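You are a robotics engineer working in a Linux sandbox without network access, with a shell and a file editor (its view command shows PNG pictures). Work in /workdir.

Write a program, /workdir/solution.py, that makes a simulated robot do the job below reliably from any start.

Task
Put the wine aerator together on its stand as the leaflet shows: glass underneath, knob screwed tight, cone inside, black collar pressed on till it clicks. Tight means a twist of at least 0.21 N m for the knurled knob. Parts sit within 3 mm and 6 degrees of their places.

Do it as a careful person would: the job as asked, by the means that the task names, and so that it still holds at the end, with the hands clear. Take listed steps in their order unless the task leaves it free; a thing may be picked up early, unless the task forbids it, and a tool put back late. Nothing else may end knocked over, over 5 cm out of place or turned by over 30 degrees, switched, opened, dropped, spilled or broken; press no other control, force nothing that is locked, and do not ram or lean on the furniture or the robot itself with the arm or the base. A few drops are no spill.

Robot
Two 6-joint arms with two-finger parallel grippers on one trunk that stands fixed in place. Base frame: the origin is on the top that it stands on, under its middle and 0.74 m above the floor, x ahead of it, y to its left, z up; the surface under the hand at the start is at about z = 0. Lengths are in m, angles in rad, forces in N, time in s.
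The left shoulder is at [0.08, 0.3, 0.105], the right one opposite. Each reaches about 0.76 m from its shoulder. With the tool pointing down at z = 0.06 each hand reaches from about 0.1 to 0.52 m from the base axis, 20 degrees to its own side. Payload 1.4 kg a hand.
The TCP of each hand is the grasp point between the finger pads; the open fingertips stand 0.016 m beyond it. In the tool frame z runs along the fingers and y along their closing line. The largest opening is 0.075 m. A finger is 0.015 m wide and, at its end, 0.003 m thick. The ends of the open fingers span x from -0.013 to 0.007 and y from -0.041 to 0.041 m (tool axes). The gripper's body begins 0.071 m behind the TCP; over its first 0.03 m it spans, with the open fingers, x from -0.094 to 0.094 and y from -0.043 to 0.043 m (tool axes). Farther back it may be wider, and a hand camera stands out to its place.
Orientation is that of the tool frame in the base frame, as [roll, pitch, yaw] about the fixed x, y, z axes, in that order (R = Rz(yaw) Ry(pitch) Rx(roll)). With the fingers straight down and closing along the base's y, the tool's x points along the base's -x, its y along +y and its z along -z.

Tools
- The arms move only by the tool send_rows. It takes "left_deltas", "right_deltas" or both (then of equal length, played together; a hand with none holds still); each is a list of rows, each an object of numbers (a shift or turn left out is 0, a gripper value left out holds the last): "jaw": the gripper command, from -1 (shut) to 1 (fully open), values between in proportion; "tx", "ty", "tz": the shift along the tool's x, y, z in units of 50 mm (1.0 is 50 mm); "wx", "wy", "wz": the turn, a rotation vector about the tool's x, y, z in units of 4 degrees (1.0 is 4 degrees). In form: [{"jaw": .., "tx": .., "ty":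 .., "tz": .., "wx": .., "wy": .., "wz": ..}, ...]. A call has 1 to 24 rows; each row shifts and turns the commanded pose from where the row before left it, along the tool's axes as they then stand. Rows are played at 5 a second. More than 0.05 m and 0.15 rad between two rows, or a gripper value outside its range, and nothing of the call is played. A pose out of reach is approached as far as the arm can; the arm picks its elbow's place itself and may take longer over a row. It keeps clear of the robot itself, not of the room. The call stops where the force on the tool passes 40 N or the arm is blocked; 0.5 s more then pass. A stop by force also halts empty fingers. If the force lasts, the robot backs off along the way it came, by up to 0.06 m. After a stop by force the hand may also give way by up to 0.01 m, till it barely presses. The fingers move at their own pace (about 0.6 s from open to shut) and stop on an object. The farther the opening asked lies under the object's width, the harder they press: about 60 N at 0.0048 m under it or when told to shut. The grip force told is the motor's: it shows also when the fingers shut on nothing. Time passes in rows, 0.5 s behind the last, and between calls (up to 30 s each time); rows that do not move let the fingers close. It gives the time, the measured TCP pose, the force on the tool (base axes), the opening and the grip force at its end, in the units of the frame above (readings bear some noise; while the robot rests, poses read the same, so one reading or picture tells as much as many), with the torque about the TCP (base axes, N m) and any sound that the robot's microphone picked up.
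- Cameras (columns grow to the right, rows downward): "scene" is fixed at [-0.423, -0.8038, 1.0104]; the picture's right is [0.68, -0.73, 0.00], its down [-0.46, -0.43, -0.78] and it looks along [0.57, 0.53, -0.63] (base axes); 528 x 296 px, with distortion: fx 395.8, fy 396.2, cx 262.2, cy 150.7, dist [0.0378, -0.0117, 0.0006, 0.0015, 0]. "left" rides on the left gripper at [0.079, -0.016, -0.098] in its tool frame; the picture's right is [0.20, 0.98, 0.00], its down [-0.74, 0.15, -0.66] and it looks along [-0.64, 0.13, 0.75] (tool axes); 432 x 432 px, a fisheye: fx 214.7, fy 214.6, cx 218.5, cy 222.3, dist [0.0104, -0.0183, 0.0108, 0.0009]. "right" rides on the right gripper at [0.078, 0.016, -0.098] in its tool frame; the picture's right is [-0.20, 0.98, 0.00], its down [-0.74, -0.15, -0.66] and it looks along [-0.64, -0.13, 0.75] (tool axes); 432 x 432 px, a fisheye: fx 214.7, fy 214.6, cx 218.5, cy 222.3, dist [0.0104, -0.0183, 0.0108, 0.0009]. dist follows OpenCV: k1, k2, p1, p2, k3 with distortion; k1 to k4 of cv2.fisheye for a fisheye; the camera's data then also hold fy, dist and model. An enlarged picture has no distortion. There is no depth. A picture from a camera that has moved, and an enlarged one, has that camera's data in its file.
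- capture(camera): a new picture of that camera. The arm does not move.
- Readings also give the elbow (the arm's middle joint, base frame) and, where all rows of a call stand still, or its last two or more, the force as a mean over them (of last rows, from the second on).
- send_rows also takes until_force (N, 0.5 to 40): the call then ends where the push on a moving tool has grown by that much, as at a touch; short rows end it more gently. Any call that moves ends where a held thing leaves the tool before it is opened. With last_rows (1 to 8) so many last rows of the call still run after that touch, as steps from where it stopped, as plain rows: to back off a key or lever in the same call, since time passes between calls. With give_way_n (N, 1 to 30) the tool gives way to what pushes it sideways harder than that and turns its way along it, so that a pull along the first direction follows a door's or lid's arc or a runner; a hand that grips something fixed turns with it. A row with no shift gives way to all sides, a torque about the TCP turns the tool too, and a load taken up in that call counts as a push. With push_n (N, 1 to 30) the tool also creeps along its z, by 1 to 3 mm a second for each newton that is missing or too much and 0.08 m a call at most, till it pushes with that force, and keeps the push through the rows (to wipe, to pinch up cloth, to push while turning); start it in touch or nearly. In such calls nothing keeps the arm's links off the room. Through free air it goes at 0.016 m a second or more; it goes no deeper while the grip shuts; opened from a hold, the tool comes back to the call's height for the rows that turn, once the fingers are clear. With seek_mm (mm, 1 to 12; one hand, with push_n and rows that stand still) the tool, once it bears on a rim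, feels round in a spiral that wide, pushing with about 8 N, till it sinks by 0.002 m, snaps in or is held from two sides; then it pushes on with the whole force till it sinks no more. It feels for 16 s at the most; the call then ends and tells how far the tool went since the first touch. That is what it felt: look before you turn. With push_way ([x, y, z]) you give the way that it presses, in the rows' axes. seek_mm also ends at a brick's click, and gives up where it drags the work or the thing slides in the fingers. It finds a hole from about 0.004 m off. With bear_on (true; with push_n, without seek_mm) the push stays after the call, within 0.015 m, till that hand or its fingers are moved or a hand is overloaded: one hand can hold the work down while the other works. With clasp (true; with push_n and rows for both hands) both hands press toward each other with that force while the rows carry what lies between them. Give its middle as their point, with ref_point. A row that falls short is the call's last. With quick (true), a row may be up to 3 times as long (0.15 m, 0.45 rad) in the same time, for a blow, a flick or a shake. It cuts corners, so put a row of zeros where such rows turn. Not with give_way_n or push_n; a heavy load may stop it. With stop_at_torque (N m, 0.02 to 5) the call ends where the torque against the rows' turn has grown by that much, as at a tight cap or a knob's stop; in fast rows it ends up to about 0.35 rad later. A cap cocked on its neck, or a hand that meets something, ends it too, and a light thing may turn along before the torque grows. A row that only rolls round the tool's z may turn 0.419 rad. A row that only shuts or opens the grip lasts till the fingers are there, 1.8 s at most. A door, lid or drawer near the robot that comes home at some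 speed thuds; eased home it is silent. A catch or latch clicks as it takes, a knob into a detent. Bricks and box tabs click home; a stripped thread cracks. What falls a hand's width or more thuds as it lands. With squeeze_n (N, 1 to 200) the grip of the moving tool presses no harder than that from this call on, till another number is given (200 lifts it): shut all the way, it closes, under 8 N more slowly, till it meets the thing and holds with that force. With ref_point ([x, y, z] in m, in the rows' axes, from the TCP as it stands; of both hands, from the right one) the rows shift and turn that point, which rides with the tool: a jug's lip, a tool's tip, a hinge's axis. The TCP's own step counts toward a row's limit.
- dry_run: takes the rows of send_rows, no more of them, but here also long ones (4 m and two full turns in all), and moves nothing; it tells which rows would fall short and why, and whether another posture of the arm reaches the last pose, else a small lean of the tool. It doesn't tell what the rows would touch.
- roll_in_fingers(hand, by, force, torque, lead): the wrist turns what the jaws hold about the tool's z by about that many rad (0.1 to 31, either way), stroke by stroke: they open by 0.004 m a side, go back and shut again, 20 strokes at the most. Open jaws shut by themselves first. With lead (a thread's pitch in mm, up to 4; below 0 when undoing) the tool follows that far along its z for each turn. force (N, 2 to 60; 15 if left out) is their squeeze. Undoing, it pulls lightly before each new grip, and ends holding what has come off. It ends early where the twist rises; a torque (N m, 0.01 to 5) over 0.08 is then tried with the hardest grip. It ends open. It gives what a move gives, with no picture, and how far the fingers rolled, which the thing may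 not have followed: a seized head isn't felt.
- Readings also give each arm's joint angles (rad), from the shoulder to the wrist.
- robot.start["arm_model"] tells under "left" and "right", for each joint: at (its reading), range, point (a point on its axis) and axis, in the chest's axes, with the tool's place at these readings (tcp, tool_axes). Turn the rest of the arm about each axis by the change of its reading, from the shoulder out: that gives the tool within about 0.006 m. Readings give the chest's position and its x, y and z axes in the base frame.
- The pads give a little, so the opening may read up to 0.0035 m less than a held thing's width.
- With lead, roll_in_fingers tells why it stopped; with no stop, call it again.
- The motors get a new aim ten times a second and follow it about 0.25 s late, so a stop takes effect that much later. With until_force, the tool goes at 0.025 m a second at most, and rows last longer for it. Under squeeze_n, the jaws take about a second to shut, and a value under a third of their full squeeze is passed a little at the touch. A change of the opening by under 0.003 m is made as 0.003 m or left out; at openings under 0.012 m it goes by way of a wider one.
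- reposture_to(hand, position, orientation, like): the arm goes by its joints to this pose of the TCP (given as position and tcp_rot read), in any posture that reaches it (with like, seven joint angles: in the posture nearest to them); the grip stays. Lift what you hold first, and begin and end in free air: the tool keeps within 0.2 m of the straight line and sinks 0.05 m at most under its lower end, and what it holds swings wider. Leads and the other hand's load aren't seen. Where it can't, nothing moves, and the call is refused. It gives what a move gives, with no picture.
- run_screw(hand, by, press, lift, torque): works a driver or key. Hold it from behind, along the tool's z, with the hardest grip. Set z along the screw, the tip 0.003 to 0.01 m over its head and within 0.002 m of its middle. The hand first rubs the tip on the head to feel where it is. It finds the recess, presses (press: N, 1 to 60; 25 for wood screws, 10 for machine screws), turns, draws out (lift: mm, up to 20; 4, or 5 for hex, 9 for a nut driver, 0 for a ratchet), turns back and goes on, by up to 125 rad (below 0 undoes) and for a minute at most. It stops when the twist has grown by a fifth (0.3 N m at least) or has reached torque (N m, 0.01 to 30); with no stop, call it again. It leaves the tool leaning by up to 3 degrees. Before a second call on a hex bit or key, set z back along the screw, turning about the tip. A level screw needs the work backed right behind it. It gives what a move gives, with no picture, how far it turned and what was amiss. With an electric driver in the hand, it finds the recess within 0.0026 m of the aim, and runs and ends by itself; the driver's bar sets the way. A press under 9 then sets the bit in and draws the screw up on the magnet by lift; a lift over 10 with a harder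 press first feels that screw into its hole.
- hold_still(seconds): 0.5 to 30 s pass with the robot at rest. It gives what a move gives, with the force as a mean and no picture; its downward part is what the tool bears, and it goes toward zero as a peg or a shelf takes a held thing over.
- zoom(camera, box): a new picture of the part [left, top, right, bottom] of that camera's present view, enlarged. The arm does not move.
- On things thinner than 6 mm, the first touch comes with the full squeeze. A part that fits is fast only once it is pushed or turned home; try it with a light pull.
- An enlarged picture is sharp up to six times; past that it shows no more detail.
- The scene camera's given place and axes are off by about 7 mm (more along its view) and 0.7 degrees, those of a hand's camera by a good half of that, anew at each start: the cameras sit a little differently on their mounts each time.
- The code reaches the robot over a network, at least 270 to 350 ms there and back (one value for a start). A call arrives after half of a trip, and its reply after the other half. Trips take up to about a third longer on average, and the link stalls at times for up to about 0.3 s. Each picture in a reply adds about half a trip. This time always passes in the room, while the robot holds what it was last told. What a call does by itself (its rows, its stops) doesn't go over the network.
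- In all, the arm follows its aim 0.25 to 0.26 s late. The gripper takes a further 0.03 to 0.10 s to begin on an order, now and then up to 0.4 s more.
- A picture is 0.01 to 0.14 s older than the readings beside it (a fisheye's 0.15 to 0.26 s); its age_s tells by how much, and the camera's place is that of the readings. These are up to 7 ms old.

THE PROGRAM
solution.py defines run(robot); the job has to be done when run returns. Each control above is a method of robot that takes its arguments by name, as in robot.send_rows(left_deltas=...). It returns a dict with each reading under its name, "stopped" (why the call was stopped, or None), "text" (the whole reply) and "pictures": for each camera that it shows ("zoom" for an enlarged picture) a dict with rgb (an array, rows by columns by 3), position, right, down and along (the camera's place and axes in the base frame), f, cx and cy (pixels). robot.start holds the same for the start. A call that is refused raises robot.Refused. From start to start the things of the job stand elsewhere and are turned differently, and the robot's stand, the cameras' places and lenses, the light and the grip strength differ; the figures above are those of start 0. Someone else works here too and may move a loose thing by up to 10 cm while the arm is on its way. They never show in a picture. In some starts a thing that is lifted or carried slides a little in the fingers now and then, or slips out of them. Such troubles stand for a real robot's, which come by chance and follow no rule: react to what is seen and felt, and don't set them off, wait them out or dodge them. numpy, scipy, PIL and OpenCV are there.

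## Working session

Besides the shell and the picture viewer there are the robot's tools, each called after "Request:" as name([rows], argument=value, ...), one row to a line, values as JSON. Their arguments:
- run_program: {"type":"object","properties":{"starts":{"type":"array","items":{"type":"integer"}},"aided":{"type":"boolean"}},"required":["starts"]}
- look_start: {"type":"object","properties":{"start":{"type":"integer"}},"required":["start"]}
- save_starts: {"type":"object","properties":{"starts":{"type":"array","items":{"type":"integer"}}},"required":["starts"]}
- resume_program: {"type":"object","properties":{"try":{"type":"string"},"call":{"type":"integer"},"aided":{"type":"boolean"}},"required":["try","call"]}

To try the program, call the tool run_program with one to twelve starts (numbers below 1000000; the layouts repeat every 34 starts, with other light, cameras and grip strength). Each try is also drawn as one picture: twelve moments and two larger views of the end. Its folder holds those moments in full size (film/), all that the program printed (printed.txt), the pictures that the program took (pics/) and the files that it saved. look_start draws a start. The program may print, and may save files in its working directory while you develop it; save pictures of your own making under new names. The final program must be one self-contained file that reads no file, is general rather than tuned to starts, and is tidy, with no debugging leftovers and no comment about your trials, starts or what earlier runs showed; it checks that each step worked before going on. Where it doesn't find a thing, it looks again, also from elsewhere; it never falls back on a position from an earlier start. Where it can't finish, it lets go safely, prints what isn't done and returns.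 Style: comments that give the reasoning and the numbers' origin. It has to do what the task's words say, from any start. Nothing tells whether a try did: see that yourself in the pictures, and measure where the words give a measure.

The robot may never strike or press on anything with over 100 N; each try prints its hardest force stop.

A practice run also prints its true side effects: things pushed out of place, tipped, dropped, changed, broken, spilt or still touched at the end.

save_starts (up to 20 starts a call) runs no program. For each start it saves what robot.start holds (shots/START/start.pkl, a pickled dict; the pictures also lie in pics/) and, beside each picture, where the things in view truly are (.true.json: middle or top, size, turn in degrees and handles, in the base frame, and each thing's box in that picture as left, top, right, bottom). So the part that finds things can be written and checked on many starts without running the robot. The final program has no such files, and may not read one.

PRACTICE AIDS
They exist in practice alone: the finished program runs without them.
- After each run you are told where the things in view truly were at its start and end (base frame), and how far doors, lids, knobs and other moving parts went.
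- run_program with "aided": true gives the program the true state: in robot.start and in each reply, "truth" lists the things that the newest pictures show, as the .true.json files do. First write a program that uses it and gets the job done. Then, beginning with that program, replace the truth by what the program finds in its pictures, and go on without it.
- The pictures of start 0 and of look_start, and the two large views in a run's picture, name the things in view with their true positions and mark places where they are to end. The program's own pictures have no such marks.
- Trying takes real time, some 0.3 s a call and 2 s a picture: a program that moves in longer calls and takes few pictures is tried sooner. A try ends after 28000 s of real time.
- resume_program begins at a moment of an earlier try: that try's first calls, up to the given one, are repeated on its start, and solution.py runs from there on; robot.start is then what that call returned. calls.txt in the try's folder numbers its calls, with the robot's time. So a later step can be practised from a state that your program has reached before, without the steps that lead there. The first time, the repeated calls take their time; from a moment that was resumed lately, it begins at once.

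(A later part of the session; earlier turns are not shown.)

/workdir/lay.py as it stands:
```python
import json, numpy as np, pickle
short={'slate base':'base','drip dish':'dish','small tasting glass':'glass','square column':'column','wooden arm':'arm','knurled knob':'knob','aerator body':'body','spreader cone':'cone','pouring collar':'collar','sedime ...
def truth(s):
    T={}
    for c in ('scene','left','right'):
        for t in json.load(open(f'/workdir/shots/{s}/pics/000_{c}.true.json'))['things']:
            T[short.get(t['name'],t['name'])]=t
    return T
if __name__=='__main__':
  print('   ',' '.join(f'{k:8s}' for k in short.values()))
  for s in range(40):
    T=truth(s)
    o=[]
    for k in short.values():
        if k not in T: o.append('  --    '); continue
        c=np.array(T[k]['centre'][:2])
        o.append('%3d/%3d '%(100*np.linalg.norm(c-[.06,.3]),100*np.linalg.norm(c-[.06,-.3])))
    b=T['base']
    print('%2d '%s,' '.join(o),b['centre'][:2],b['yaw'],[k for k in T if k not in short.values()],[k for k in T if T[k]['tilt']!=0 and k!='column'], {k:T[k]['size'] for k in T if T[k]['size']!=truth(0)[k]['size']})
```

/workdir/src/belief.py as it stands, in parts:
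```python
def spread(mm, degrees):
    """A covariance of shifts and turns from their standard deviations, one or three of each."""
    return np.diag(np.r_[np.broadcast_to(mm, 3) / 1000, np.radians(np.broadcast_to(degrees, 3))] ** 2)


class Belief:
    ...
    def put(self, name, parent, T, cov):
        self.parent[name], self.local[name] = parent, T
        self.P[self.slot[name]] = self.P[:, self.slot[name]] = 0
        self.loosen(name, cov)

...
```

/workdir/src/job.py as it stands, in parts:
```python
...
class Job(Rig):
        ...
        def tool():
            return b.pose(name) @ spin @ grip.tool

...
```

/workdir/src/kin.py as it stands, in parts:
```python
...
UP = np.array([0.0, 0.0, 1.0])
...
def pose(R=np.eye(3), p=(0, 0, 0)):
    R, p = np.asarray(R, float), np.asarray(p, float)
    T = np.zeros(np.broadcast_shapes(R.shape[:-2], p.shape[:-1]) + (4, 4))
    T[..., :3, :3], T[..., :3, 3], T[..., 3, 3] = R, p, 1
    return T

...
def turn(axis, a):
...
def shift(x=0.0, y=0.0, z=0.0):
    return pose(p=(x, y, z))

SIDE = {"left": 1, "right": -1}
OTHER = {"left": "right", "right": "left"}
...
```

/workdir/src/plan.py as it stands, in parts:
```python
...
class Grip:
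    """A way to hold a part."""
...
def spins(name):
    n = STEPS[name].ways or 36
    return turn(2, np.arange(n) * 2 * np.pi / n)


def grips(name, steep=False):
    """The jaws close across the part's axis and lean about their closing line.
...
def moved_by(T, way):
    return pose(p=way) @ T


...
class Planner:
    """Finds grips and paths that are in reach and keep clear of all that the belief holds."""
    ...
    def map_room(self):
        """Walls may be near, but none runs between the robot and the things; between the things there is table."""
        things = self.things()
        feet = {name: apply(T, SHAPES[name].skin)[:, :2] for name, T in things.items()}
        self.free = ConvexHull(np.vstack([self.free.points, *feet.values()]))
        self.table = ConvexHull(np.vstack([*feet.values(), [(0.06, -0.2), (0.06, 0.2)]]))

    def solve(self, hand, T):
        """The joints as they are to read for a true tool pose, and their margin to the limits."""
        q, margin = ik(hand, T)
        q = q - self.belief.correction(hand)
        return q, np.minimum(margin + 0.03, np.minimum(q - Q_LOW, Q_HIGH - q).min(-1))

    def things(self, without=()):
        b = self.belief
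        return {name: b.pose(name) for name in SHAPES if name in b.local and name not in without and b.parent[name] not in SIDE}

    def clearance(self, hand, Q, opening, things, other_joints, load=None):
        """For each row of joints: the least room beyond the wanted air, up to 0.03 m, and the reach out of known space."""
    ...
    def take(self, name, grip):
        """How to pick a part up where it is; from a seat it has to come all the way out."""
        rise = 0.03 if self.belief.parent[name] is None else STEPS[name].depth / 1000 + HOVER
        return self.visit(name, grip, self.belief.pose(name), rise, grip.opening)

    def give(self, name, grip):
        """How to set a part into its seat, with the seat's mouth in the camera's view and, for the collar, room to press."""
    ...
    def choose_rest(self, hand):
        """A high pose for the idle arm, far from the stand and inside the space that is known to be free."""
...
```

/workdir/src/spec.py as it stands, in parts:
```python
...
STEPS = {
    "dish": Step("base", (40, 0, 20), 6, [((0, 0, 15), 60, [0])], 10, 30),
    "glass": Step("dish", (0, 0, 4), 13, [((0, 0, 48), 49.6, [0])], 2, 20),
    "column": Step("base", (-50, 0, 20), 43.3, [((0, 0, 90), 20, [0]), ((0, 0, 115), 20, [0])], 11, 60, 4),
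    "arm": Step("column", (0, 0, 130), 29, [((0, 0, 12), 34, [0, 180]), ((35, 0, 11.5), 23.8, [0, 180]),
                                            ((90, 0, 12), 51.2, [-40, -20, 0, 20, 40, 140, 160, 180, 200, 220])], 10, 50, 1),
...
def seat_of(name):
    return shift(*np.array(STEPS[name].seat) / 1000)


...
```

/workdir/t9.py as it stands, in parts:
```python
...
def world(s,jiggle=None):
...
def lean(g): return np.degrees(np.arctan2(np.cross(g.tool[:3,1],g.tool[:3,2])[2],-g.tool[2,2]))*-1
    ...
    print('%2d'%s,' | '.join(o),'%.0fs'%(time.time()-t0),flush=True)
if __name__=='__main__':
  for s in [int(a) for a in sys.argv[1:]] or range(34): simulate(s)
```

View /workdir/tmp/a.png

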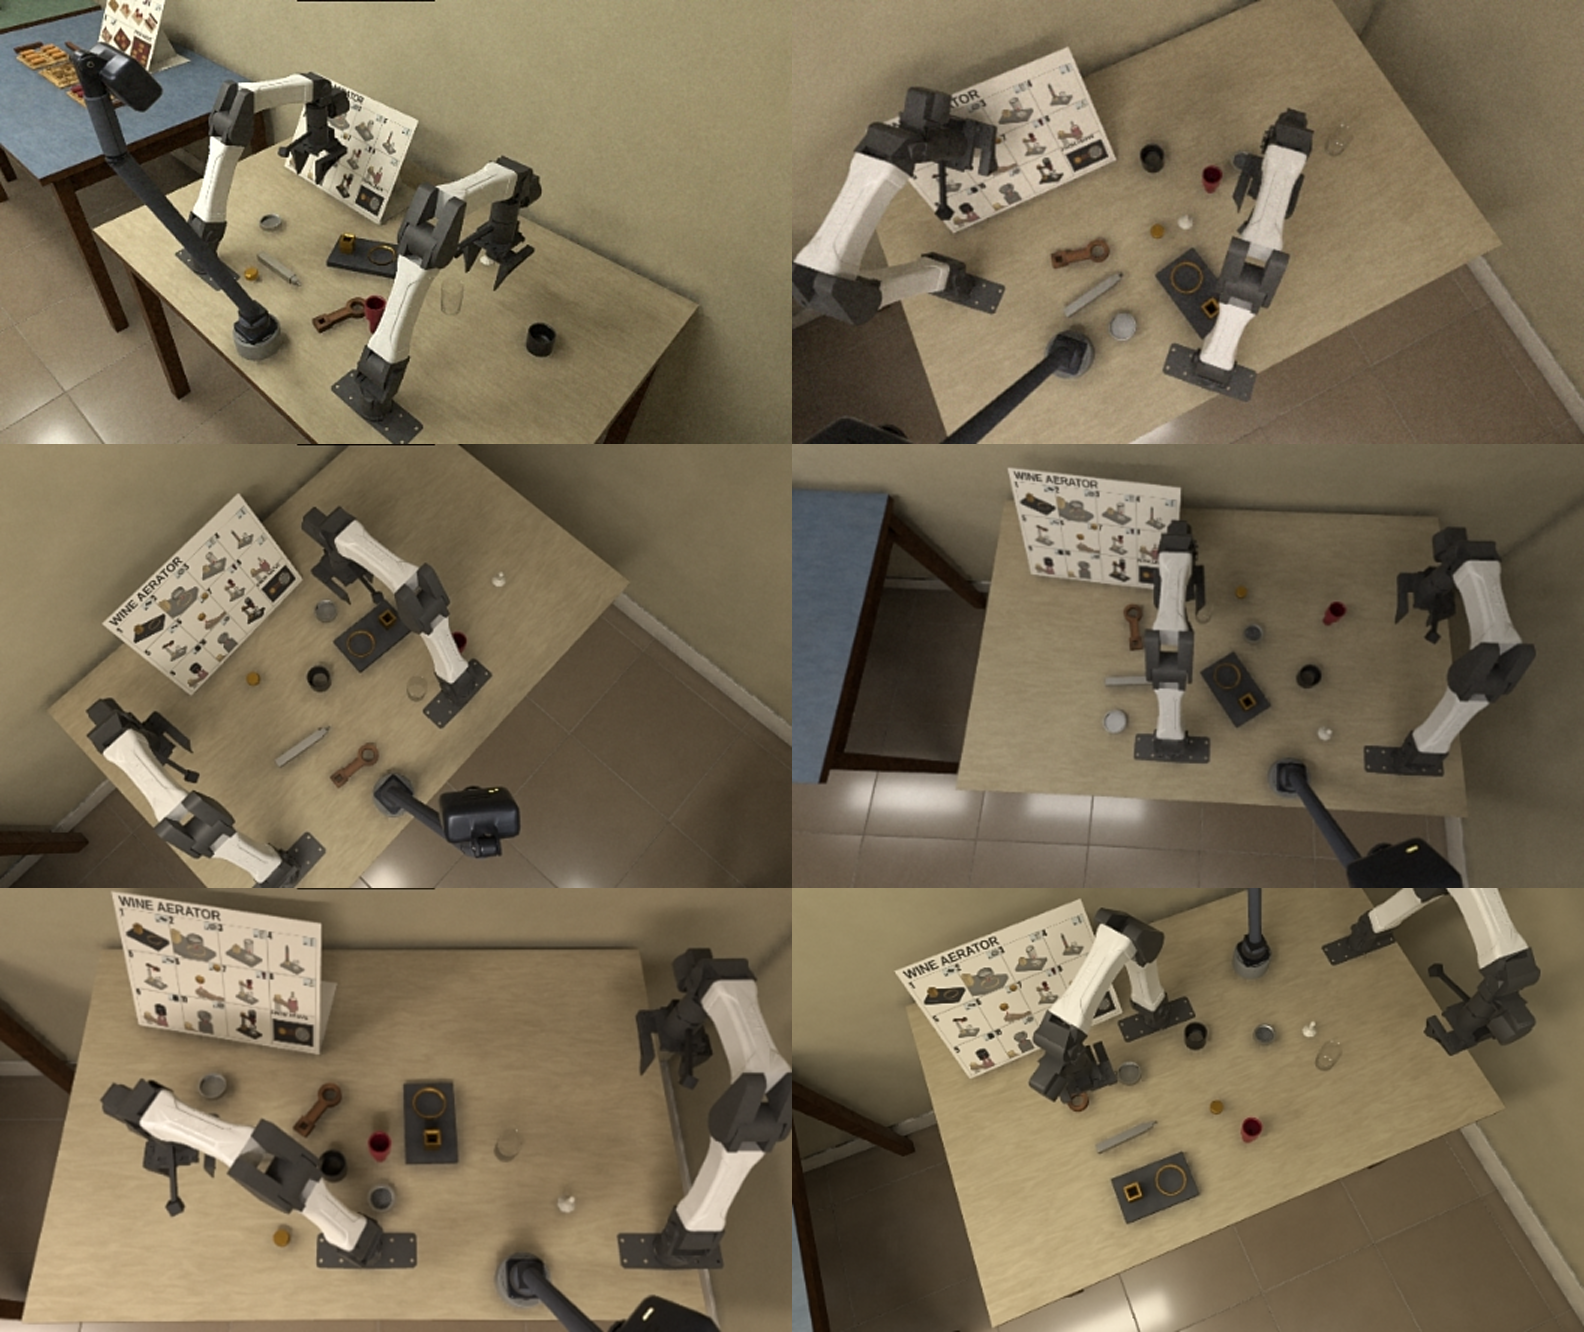

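```bash
cd /workdir && export OMP_NUM_THREADS=1 OPENBLAS_NUM_THREADS=1; (python t9.py $(seq 0 16) > tmp/o1 &  python t9.py $(seq 17 33) > tmp/o2; wait); cat tmp/o1 tmp/o2
```

```text
 0 rest -15/-15 | l+9 1.3 | r+27 0.7 | l+76 5.2 | l+20m 3.6 | r+36 0.5 | (l+36 100 2.3) | l+36 0.5 | r+36 1.0 | r+36 1.3 | NOPATHtake | l+44 0.8 5s
 1 rest 15/90 | r+9 1.3 | r+44 3.5 | ~r+88 7.1 | l+59 6.1 | r+27r 8.5 | FAIL knob | (l+59 59 3.6) | l+52 1.1 | l+52 1.0 | ~l+27 2.8 | r+36 2.9 | FAIL sieve 8s
 2 rest -15/0 | l+9 1.4 | r+27 0.6 | l+76 3.9 | ~l+9b 1.7 | r+36b 1.1 | l+36 0.5 | (l+36 100 2.3) | r+36 1.2 | l+44 0.8 | ~r-17 2.1 | r+36 0.6 | r+44 0.7 10s
 3 rest -15/0 | l+9 1.1 | r+27 0.7 | ~l+88 5.7 | r+59 5.1 | r+44r 3.8 | l+27 1.2 | (r+36 100 2.3) | l+36 0.7 | l+44 1.1 | r+36 0.6 | r+36 2.2 7s
 4 rest -15/0 | l+9 1.1 | l+27 0.7 | l+68 6.9 | l+27m 4.0 | l+27 0.5 | (l+36 100 2.3) | r+36 0.7 | l+36 0.7 | r+36 0.7 | r+36 1.4 6s
 5 rest -15/0 | l+9 1.2 | r+36 0.7 | l+76 4.5 | l-29b 4.5 | r+27 0.5 | (r+36 100 2.2) | l+36 0.5 | r+36 1.0 | r+36 0.7 | l+44 0.7 5s
 6 rest 0/-15 | l+9 1.1 | l+36 0.7 | l+76 4.3 | ~l+27b 2.9 | r+36b 1.3 | r+36 0.5 | (r+36 100 2.2) | r+27 1.7 | l+36 0.9 | r+36 1.7 | l+44 1.0 8s
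 7 rest 0/-15 | l-17 3.6 | r+27 0.8 | l+76 5.6 | l+27r 4.7 | r+27 0.5 | (r+36 100 2.3) | r+36 1.3 | l+36 0.4 | r+36 1.8 | r+36 0.8 5s
 8 rest -30/0 | l+9 1.1 | r+27 0.6 | l+59 7.0 | l+36r 5.1 | l+27 0.5 | (r+36 100 2.3) | r+36 0.5 | l+36 0.5 | r+36 0.6 | r+36 0.8 5s
 9 rest 0/90 | r+9 1.1 | NOPATHgive | l+59 1.6 | FAIL column | ~r+20b 4.3 | r+27r 5.2 | r+27 1.0 | (r+27 100 3.2) | ~r+9 2.8 | NOPATHgive | l+59 1.3 | r+36 1.9 | r+36 1.4 | r+36 1.6 10s
10 rest 0/0 | l-17 5.2 | r+27 0.7 | ~l+88 6.7 | r+59 5.8 | l+27b 0.7 | l+27 0.5 | (r+36 100 2.3) | r+36 0.9 | l+36 2.3 | r+36 0.6 | r+44 1.6 6s
11 rest 0/-15 | l+9 1.8 | r+36 1.1 | l+76 4.8 | ~l+9b 2.8 | r+44b 2.2 | r+27 0.6 | (r+27 100 2.5) | r+36 1.9 | r+36 1.5 | l+44 0.8 | r+44 0.7 7s
12 rest -60/0 | l-17 3.5 | l+27 0.6 | l-54 7.6 | l+27b 2.0 | l+27 1.5 | (r+52 100 2.6) | l+36 2.0 | l+36 0.5 | l+36 1.3 | l-42 6.7 4s
13 rest -15/0 | l+9 2.0 | r+27 0.6 | l+76 6.3 | l+27b 1.2 | r+36 0.5 | (l+36 100 2.4) | l+36 0.5 | l+44 0.7 | r+36 1.3 | r+44 1.4 4s
14 rest 0/-15 | l+9 1.3 | l+44 1.1 | r-54 5.0 | r+27b 1.6 | l+36 1.0 | (r+36 100 2.3) | r+27 1.4 | r+27 1.1 | r+36 2.1 | l+44 0.7 4s
15 rest 0/0 | l-17 3.8 | l+36 0.8 | l+76 4.1 | l+27b 2.2 | r+27 0.5 | (r+36 100 2.3) | l+52 1.3 | r+27 1.2 | l+44 0.9 | r+36 1.5 5s
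16 rest -15/0 | l+9 1.1 | r+27 0.8 | l+59 6.3 | r+44r 3.5 | r+36 0.4 | (l+36 100 2.2) | l+36 0.5 | r+36 0.6 | l+36 0.6 | l+44 0.9 5s
17 rest 0/-30 | r+9 1.1 | l+27 0.6 | l+76 4.5 | l+44r 5.3 | l+27 0.6 | (l+36 100 2.3) | r+27 2.1 | r+36 2.4 | r+36 1.4 | r+36 2.8 5s
18 rest 0/45 | r+9 2.1 | r+36 0.7 | r+76 4.9 | r+27r 6.6 | r+36 0.5 | (r+44 100 2.5) | r+36 0.5 | r+36 0.5 | NOPATHtake | ~l+44 1.3 | r+36 0.6 | r+44 0.7 7s
19 rest 0/-60 | r+9 2.0 | r+27 1.5 | l+88 4.6 | r+36r 8.1 | r+36 1.4 | (l+52 100 2.7) | l+59 1.9 | r+27 2.0 | r+36 2.2 | r+36 2.6 4s
20 rest 0/0 | l+9 1.1 | l+36 0.9 | l+76 3.8 | r+27r 3.6 | l+36 0.4 | (l+36 100 2.4) | l+36 0.7 | NOPATHgive | l+44 1.0 | r+36 1.5 | r+36 1.6 5s
21 rest -15/0 | r+9 1.3 | r+27 0.6 | l+76 4.8 | l+27b 4.5 | l+36 0.5 | (l+36 100 2.2) | l+36 0.5 | r+36 0.6 | r+36 2.7 | r+44 1.5 5s
22 rest -15/0 | l+9 1.1 | l+27 1.0 | l+59 5.7 | ~l+20b 2.3 | l+27b 1.3 | r+27 0.8 | (l+36 100 2.3) | r+36 0.6 | r+36 0.6 | r+36 1.5 | r+44 0.7 8s
23 rest 0/-30 | l-17 4.3 | r+27 1.4 | l+76 4.1 | r+36b 2.0 | l+36 0.5 | (r+36 100 2.2) | r+27 1.2 | l+52 1.0 | r+36 1.8 | r+36 0.8 5s
24 rest -15/0 | l+9 1.2 | l+27 0.6 | l+59 5.0 | r+44r 5.2 | r+44 0.8 | (l+36 100 2.2) | l+44 1.3 | l+36 0.5 | l+36 0.6 | r+44 2.2 5s
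25 rest -15/0 | l+9 1.9 | l+27 0.6 | l+76 4.7 | l+36b 2.1 | r+36 0.4 | (l+36 100 2.3) | r+36 1.2 | r+36 0.5 | r+44 0.8 | l+44 0.7 5s
26 rest -15/-30 | l+9 1.2 | r+36 1.4 | r-54 6.4 | l+36b 2.6 | r+27 0.6 | (r+27 100 2.5) | l+36 0.6 | r+36 1.0 | r+36 0.6 | r+36 1.0 5s
27 rest -15/0 | l+9 1.1 | r+27 0.6 | l+76 4.1 | ~l-4b 1.8 | r+27b 0.4 | r+36 0.5 | (l+36 100 2.3) | l+36 0.6 | r+36 0.4 | l+36 0.5 | r+44 2.5 8s
28 rest -15/-15 | r+9 1.4 | r+27 1.8 | l+76 4.9 | l+27b 2.1 | l+36 0.4 | (l+36 100 2.2) | r+36 0.7 | r+36 0.5 | l+36 0.6 | l+44 0.8 5s
29 rest -45/0 | l+9 1.9 | r+52 1.2 | FAIL column | l+44r 6.0 | r+44 0.8 | (r+36 100 2.3) | r+44 0.8 | l+36 2.1 | r+44 1.5 | r+52 1.3 5s
30 rest 0/-15 | r+9 1.4 | l+27 0.6 | l+76 4.2 | ~l+9b 2.2 | l+27b 1.6 | l+36 0.5 | (l+36 100 2.3) | l+44 0.8 | l+52 1.1 | l+44 0.9 | r+44 3.5 8s
31 rest -15/0 | l+9 1.1 | r+27 1.9 | l+76 4.7 | l+44b 3.1 | r+27 1.1 | (l+36 100 2.2) | l+36 0.8 | r+36 0.6 | l+36 0.6 | l+44 1.0 5s
32 rest -30/0 | l+9 1.3 | r+27 0.7 | l+76 6.9 | l+27m 4.0 | l+27 0.5 | (r+36 100 2.2) | l+36 0.6 | l+36 0.4 | l+44 1.0 | l+36 0.7 5s
33 rest -30/0 | l+9 1.8 | l+27 0.7 | l+76 6.6 | l+27m 3.8 | r+36 0.4 | (r+44 100 2.5) | r+44 2.0 | r+44 0.7 | l+36 0.7 | l+36 0.8 5s
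```

```bash
cd /workdir && export OMP_NUM_THREADS=1 OPENBLAS_NUM_THREADS=1; cat > t12.py <<'E'
from t9 import *
def upto(s,name):
    b=world(s); op={'left':.075,'right':.075}; p=Planner(b,op); p.map_room()
    for h in SIDE: p.choose_rest(h)
    for n,st in STEPS.items():
        if n==name: break
        b.put(n,st.on,seat_of(n),spread(0,0))
    return b,p
if __name__=='__main__':
  for a in sys.argv[1:]:
    s,name=a.split(':'); b,p=upto(int(s),name); print(a)
    for g in grips(name,name=='column'):
        t,v=p.take(name,g),p.give(name,g)
        if np.isfinite(t.cost) or np.isfinite(v.cost): print('  ',g.hand,'%+d'%round(lean(g)),(g.tool[:3,3]*1000).round(),'take %.1f give %.1f'%(t.cost,v.cost))
E
python t12.py 9:column 29:column 1:knob 1:sieve
```

```text
9:column
   right -55 [ 9.  0. 96.] take 1.9 give inf
   right -85 [11.  0. 91.] take 2.2 give inf
   right -70 [10.  0. 94.] take 2.0 give inf
   left +76 [-11.   0.  93.] take 1.6 give inf
   left +88 [-11.   0.  90.] take 1.3 give inf
   right -55 [  9.   0. 121.] take 2.3 give inf
   right +10 [ -2.   0. 126.] take inf give 2.6
   right +20 [ -4.   0. 125.] take inf give 1.5
   right +28 [ -5.   0. 125.] take inf give 1.6
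   right +36 [ -6.   0. 124.] take inf give 2.3
   right +44 [ -8.   0. 123.] take inf give 3.4
   right +52 [ -9.   0. 122.] take inf give 4.6
   right -85 [ 11.   0. 116.] take 2.5 give inf
   right -70 [ 10.   0. 119.] take 2.4 give inf
   right +48 [ -8.   0. 122.] take inf give 4.0
   left +76 [-11.   0. 118.] take 2.5 give inf
   left +88 [-11.   0. 115.] take 1.7 give inf
29:column
   left -55 [ 9.  0. 96.] take 2.8 give inf
   right -42 [ 7.  0. 98.] take inf give 3.6
   left -85 [11.  0. 91.] take 2.3 give inf
   left -70 [10.  0. 94.] take 2.6 give inf
   left +76 [-11.   0.  93.] take 1.8 give inf
   left +88 [-11.   0.  90.] take 1.8 give inf
   right +88 [-11.   0.  90.] take inf give 4.7
   left -55 [  9.   0. 121.] take 3.8 give inf
   right -42 [  7.   0. 123.] take inf give 3.9
   left +10 [ -2.   0. 126.] take inf give 2.7
   left +20 [ -4.   0. 125.] take inf give 2.0
   left +28 [ -5.   0. 125.] take inf give 2.0
   right +28 [ -5.   0. 125.] take inf give 1.8
   left +36 [ -6.   0. 124.] take inf give 2.5
   right +36 [ -6.   0. 124.] take inf give 1.4
   left +44 [ -8.   0. 123.] take inf give 3.6
   right +44 [ -8.   0. 123.] take inf give 1.9
   right +52 [ -9.   0. 122.] take inf give 2.7
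   left +60 [-10.   0. 121.] take 1.7 give inf
   right +60 [-10.   0. 121.] take inf give 3.5
   left -85 [ 11.   0. 116.] take 2.7 give inf
   left -70 [ 10.   0. 119.] take 3.1 give inf
   left +48 [ -8.   0. 122.] take inf give 4.2
   right +48 [ -8.   0. 122.] take inf give 2.3
   left +68 [-10.   0. 119.] take 1.8 give inf
   right +68 [-10.   0. 119.] take inf give 4.3
   left +76 [-11.   0. 118.] take 2.1 give inf
   right +76 [-11.   0. 118.] take inf give 5.2
   left +88 [-11.   0. 115.] take 2.2 give inf
   right +88 [-11.   0. 115.] take inf give 6.9
1:knob
   left -30 [ 4.  0. 22.] take 1.8 give inf
   right -30 [ 4.  0. 22.] take 1.7 give inf
   left -18 [ 3.  0. 23.] take 1.5 give inf
   right -18 [ 3.  0. 23.] take 1.4 give inf
   left -5 [ 1.  0. 23.] take 1.6 give inf
   right -5 [ 1.  0. 23.] take 1.0 give inf
   left +10 [-2.  0. 23.] take 0.5 give inf
   right +10 [-2.  0. 23.] take 1.1 give inf
   left +20 [-3.  0. 22.] take 0.2 give inf
   right +20 [-3.  0. 22.] take 0.3 give inf
   left +28 [-4.  0. 22.] take 0.1 give inf
   right +28 [-4.  0. 22.] take 0.3 give inf
   left +36 [-5.  0. 21.] take 0.2 give inf
   right +36 [-5.  0. 21.] take 0.6 give inf
   left +44 [-6.  0. 20.] take 0.3 give inf
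   right +44 [-6.  0. 20.] take 0.8 give inf
   left +52 [-7.  0. 20.] take inf give 0.7
   left +60 [-8.  0. 19.] take inf give 0.7
1:sieve
   right +36 [-6.  0. 29.] take inf give 3.0
   right +44 [-7.  0. 28.] take inf give 2.8
   left +52 [-8.  0. 27.] take inf give 0.6
   right +52 [-8.  0. 27.] take inf give 3.5
   left +60 [-9.  0. 26.] take inf give 0.8
   right +60 [-9.  0. 26.] take inf give 3.7
```

```bash
cd /workdir && export OMP_NUM_THREADS=1 OPENBLAS_NUM_THREADS=1; cat > t13.py <<'E'
from t12 import *
b,p=upto(1,'knob')
T=b.pose('column')@seat_of('knob')
for L in (40,44,46,48,50):
  for bz in (14,17):
    tool=shift(z=bz/1000)@turn(1,np.pi-np.radians(L))@shift(z=-.009); g=Grip('left',tool,.032)
    o=[]
    for rise in (0,.012,.024):
        q,m=p.solve('left',moved_by(T@spins('knob')@tool,rise*UP)); o.append(m.max().round(3))
    print(L,bz,o,p.take('knob',g).cost,p.give('knob',g).cost)
b,p=upto(1,'sieve'); print(b.pose('sieve')[:3,3], b.pose('column')[:3,3])
for h in SIDE:
  for g in grips('sieve'):
    if g.hand!=h: continue
    tool=b.pose('sieve')@spins('sieve')@g.tool; q,m=p.solve(h,tool); ok=m>.05
    if ok.any():
        r,o=p.clearance(h,q[ok],g.opening,p.things(),p.rest[OTHER[h]]); print(h,round(lean(g)),ok.sum(),r.max().round(4),o[r.argmax()].round(3))
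E
python t13.py
```

```text
40 14 [np.float64(-0.193), np.float64(-0.248), np.float64(-0.305)] 0.08048146983855577 inf
40 17 [np.float64(-0.207), np.float64(-0.262), np.float64(-0.32)] 0.0399026017641666 inf
44 14 [np.float64(0.09), np.float64(-0.075), np.float64(-0.165)] 0.08115554391884036 inf
44 17 [np.float64(0.056), np.float64(-0.124), np.float64(-0.18)] 0.04292238702604047 inf
46 14 [np.float64(0.233), np.float64(0.124), np.float64(-0.027)] 0.08016882947730275 inf
46 17 [np.float64(0.208), np.float64(0.092), np.float64(-0.079)] 0.04440381557244976 inf
48 14 [np.float64(0.347), np.float64(0.259), np.float64(0.153)] 0.18513462685510632 1.6355034355159015
48 17 [np.float64(0.327), np.float64(0.235), np.float64(0.122)] 0.04586066979137579 1.728437184892592
50 14 [np.float64(0.445), np.float64(0.369), np.float64(0.282)] inf 0.5276165198093615
50 17 [np.float64(0.427), np.float64(0.348), np.float64(0.258)] 0.38484229334676795 0.8971304157737379
[ 0.553  -0.228   0.0005] [ 0.1873 -0.262   0.0169]
right -55 5 -0.0211 0.01
right -42 6 -0.0143 0.0
right -30 6 -0.0192 0.0
right -18 7 -0.0273 0.0
right -5 6 -0.0402 0.0
right 20 18 -0.0444 0.0
right 28 17 -0.0279 0.0
right 36 17 -0.0145 0.0
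right 44 17 -0.0055 0.0
right 52 16 -0.0014 0.0
right 60 16 -0.0194 0.0
```

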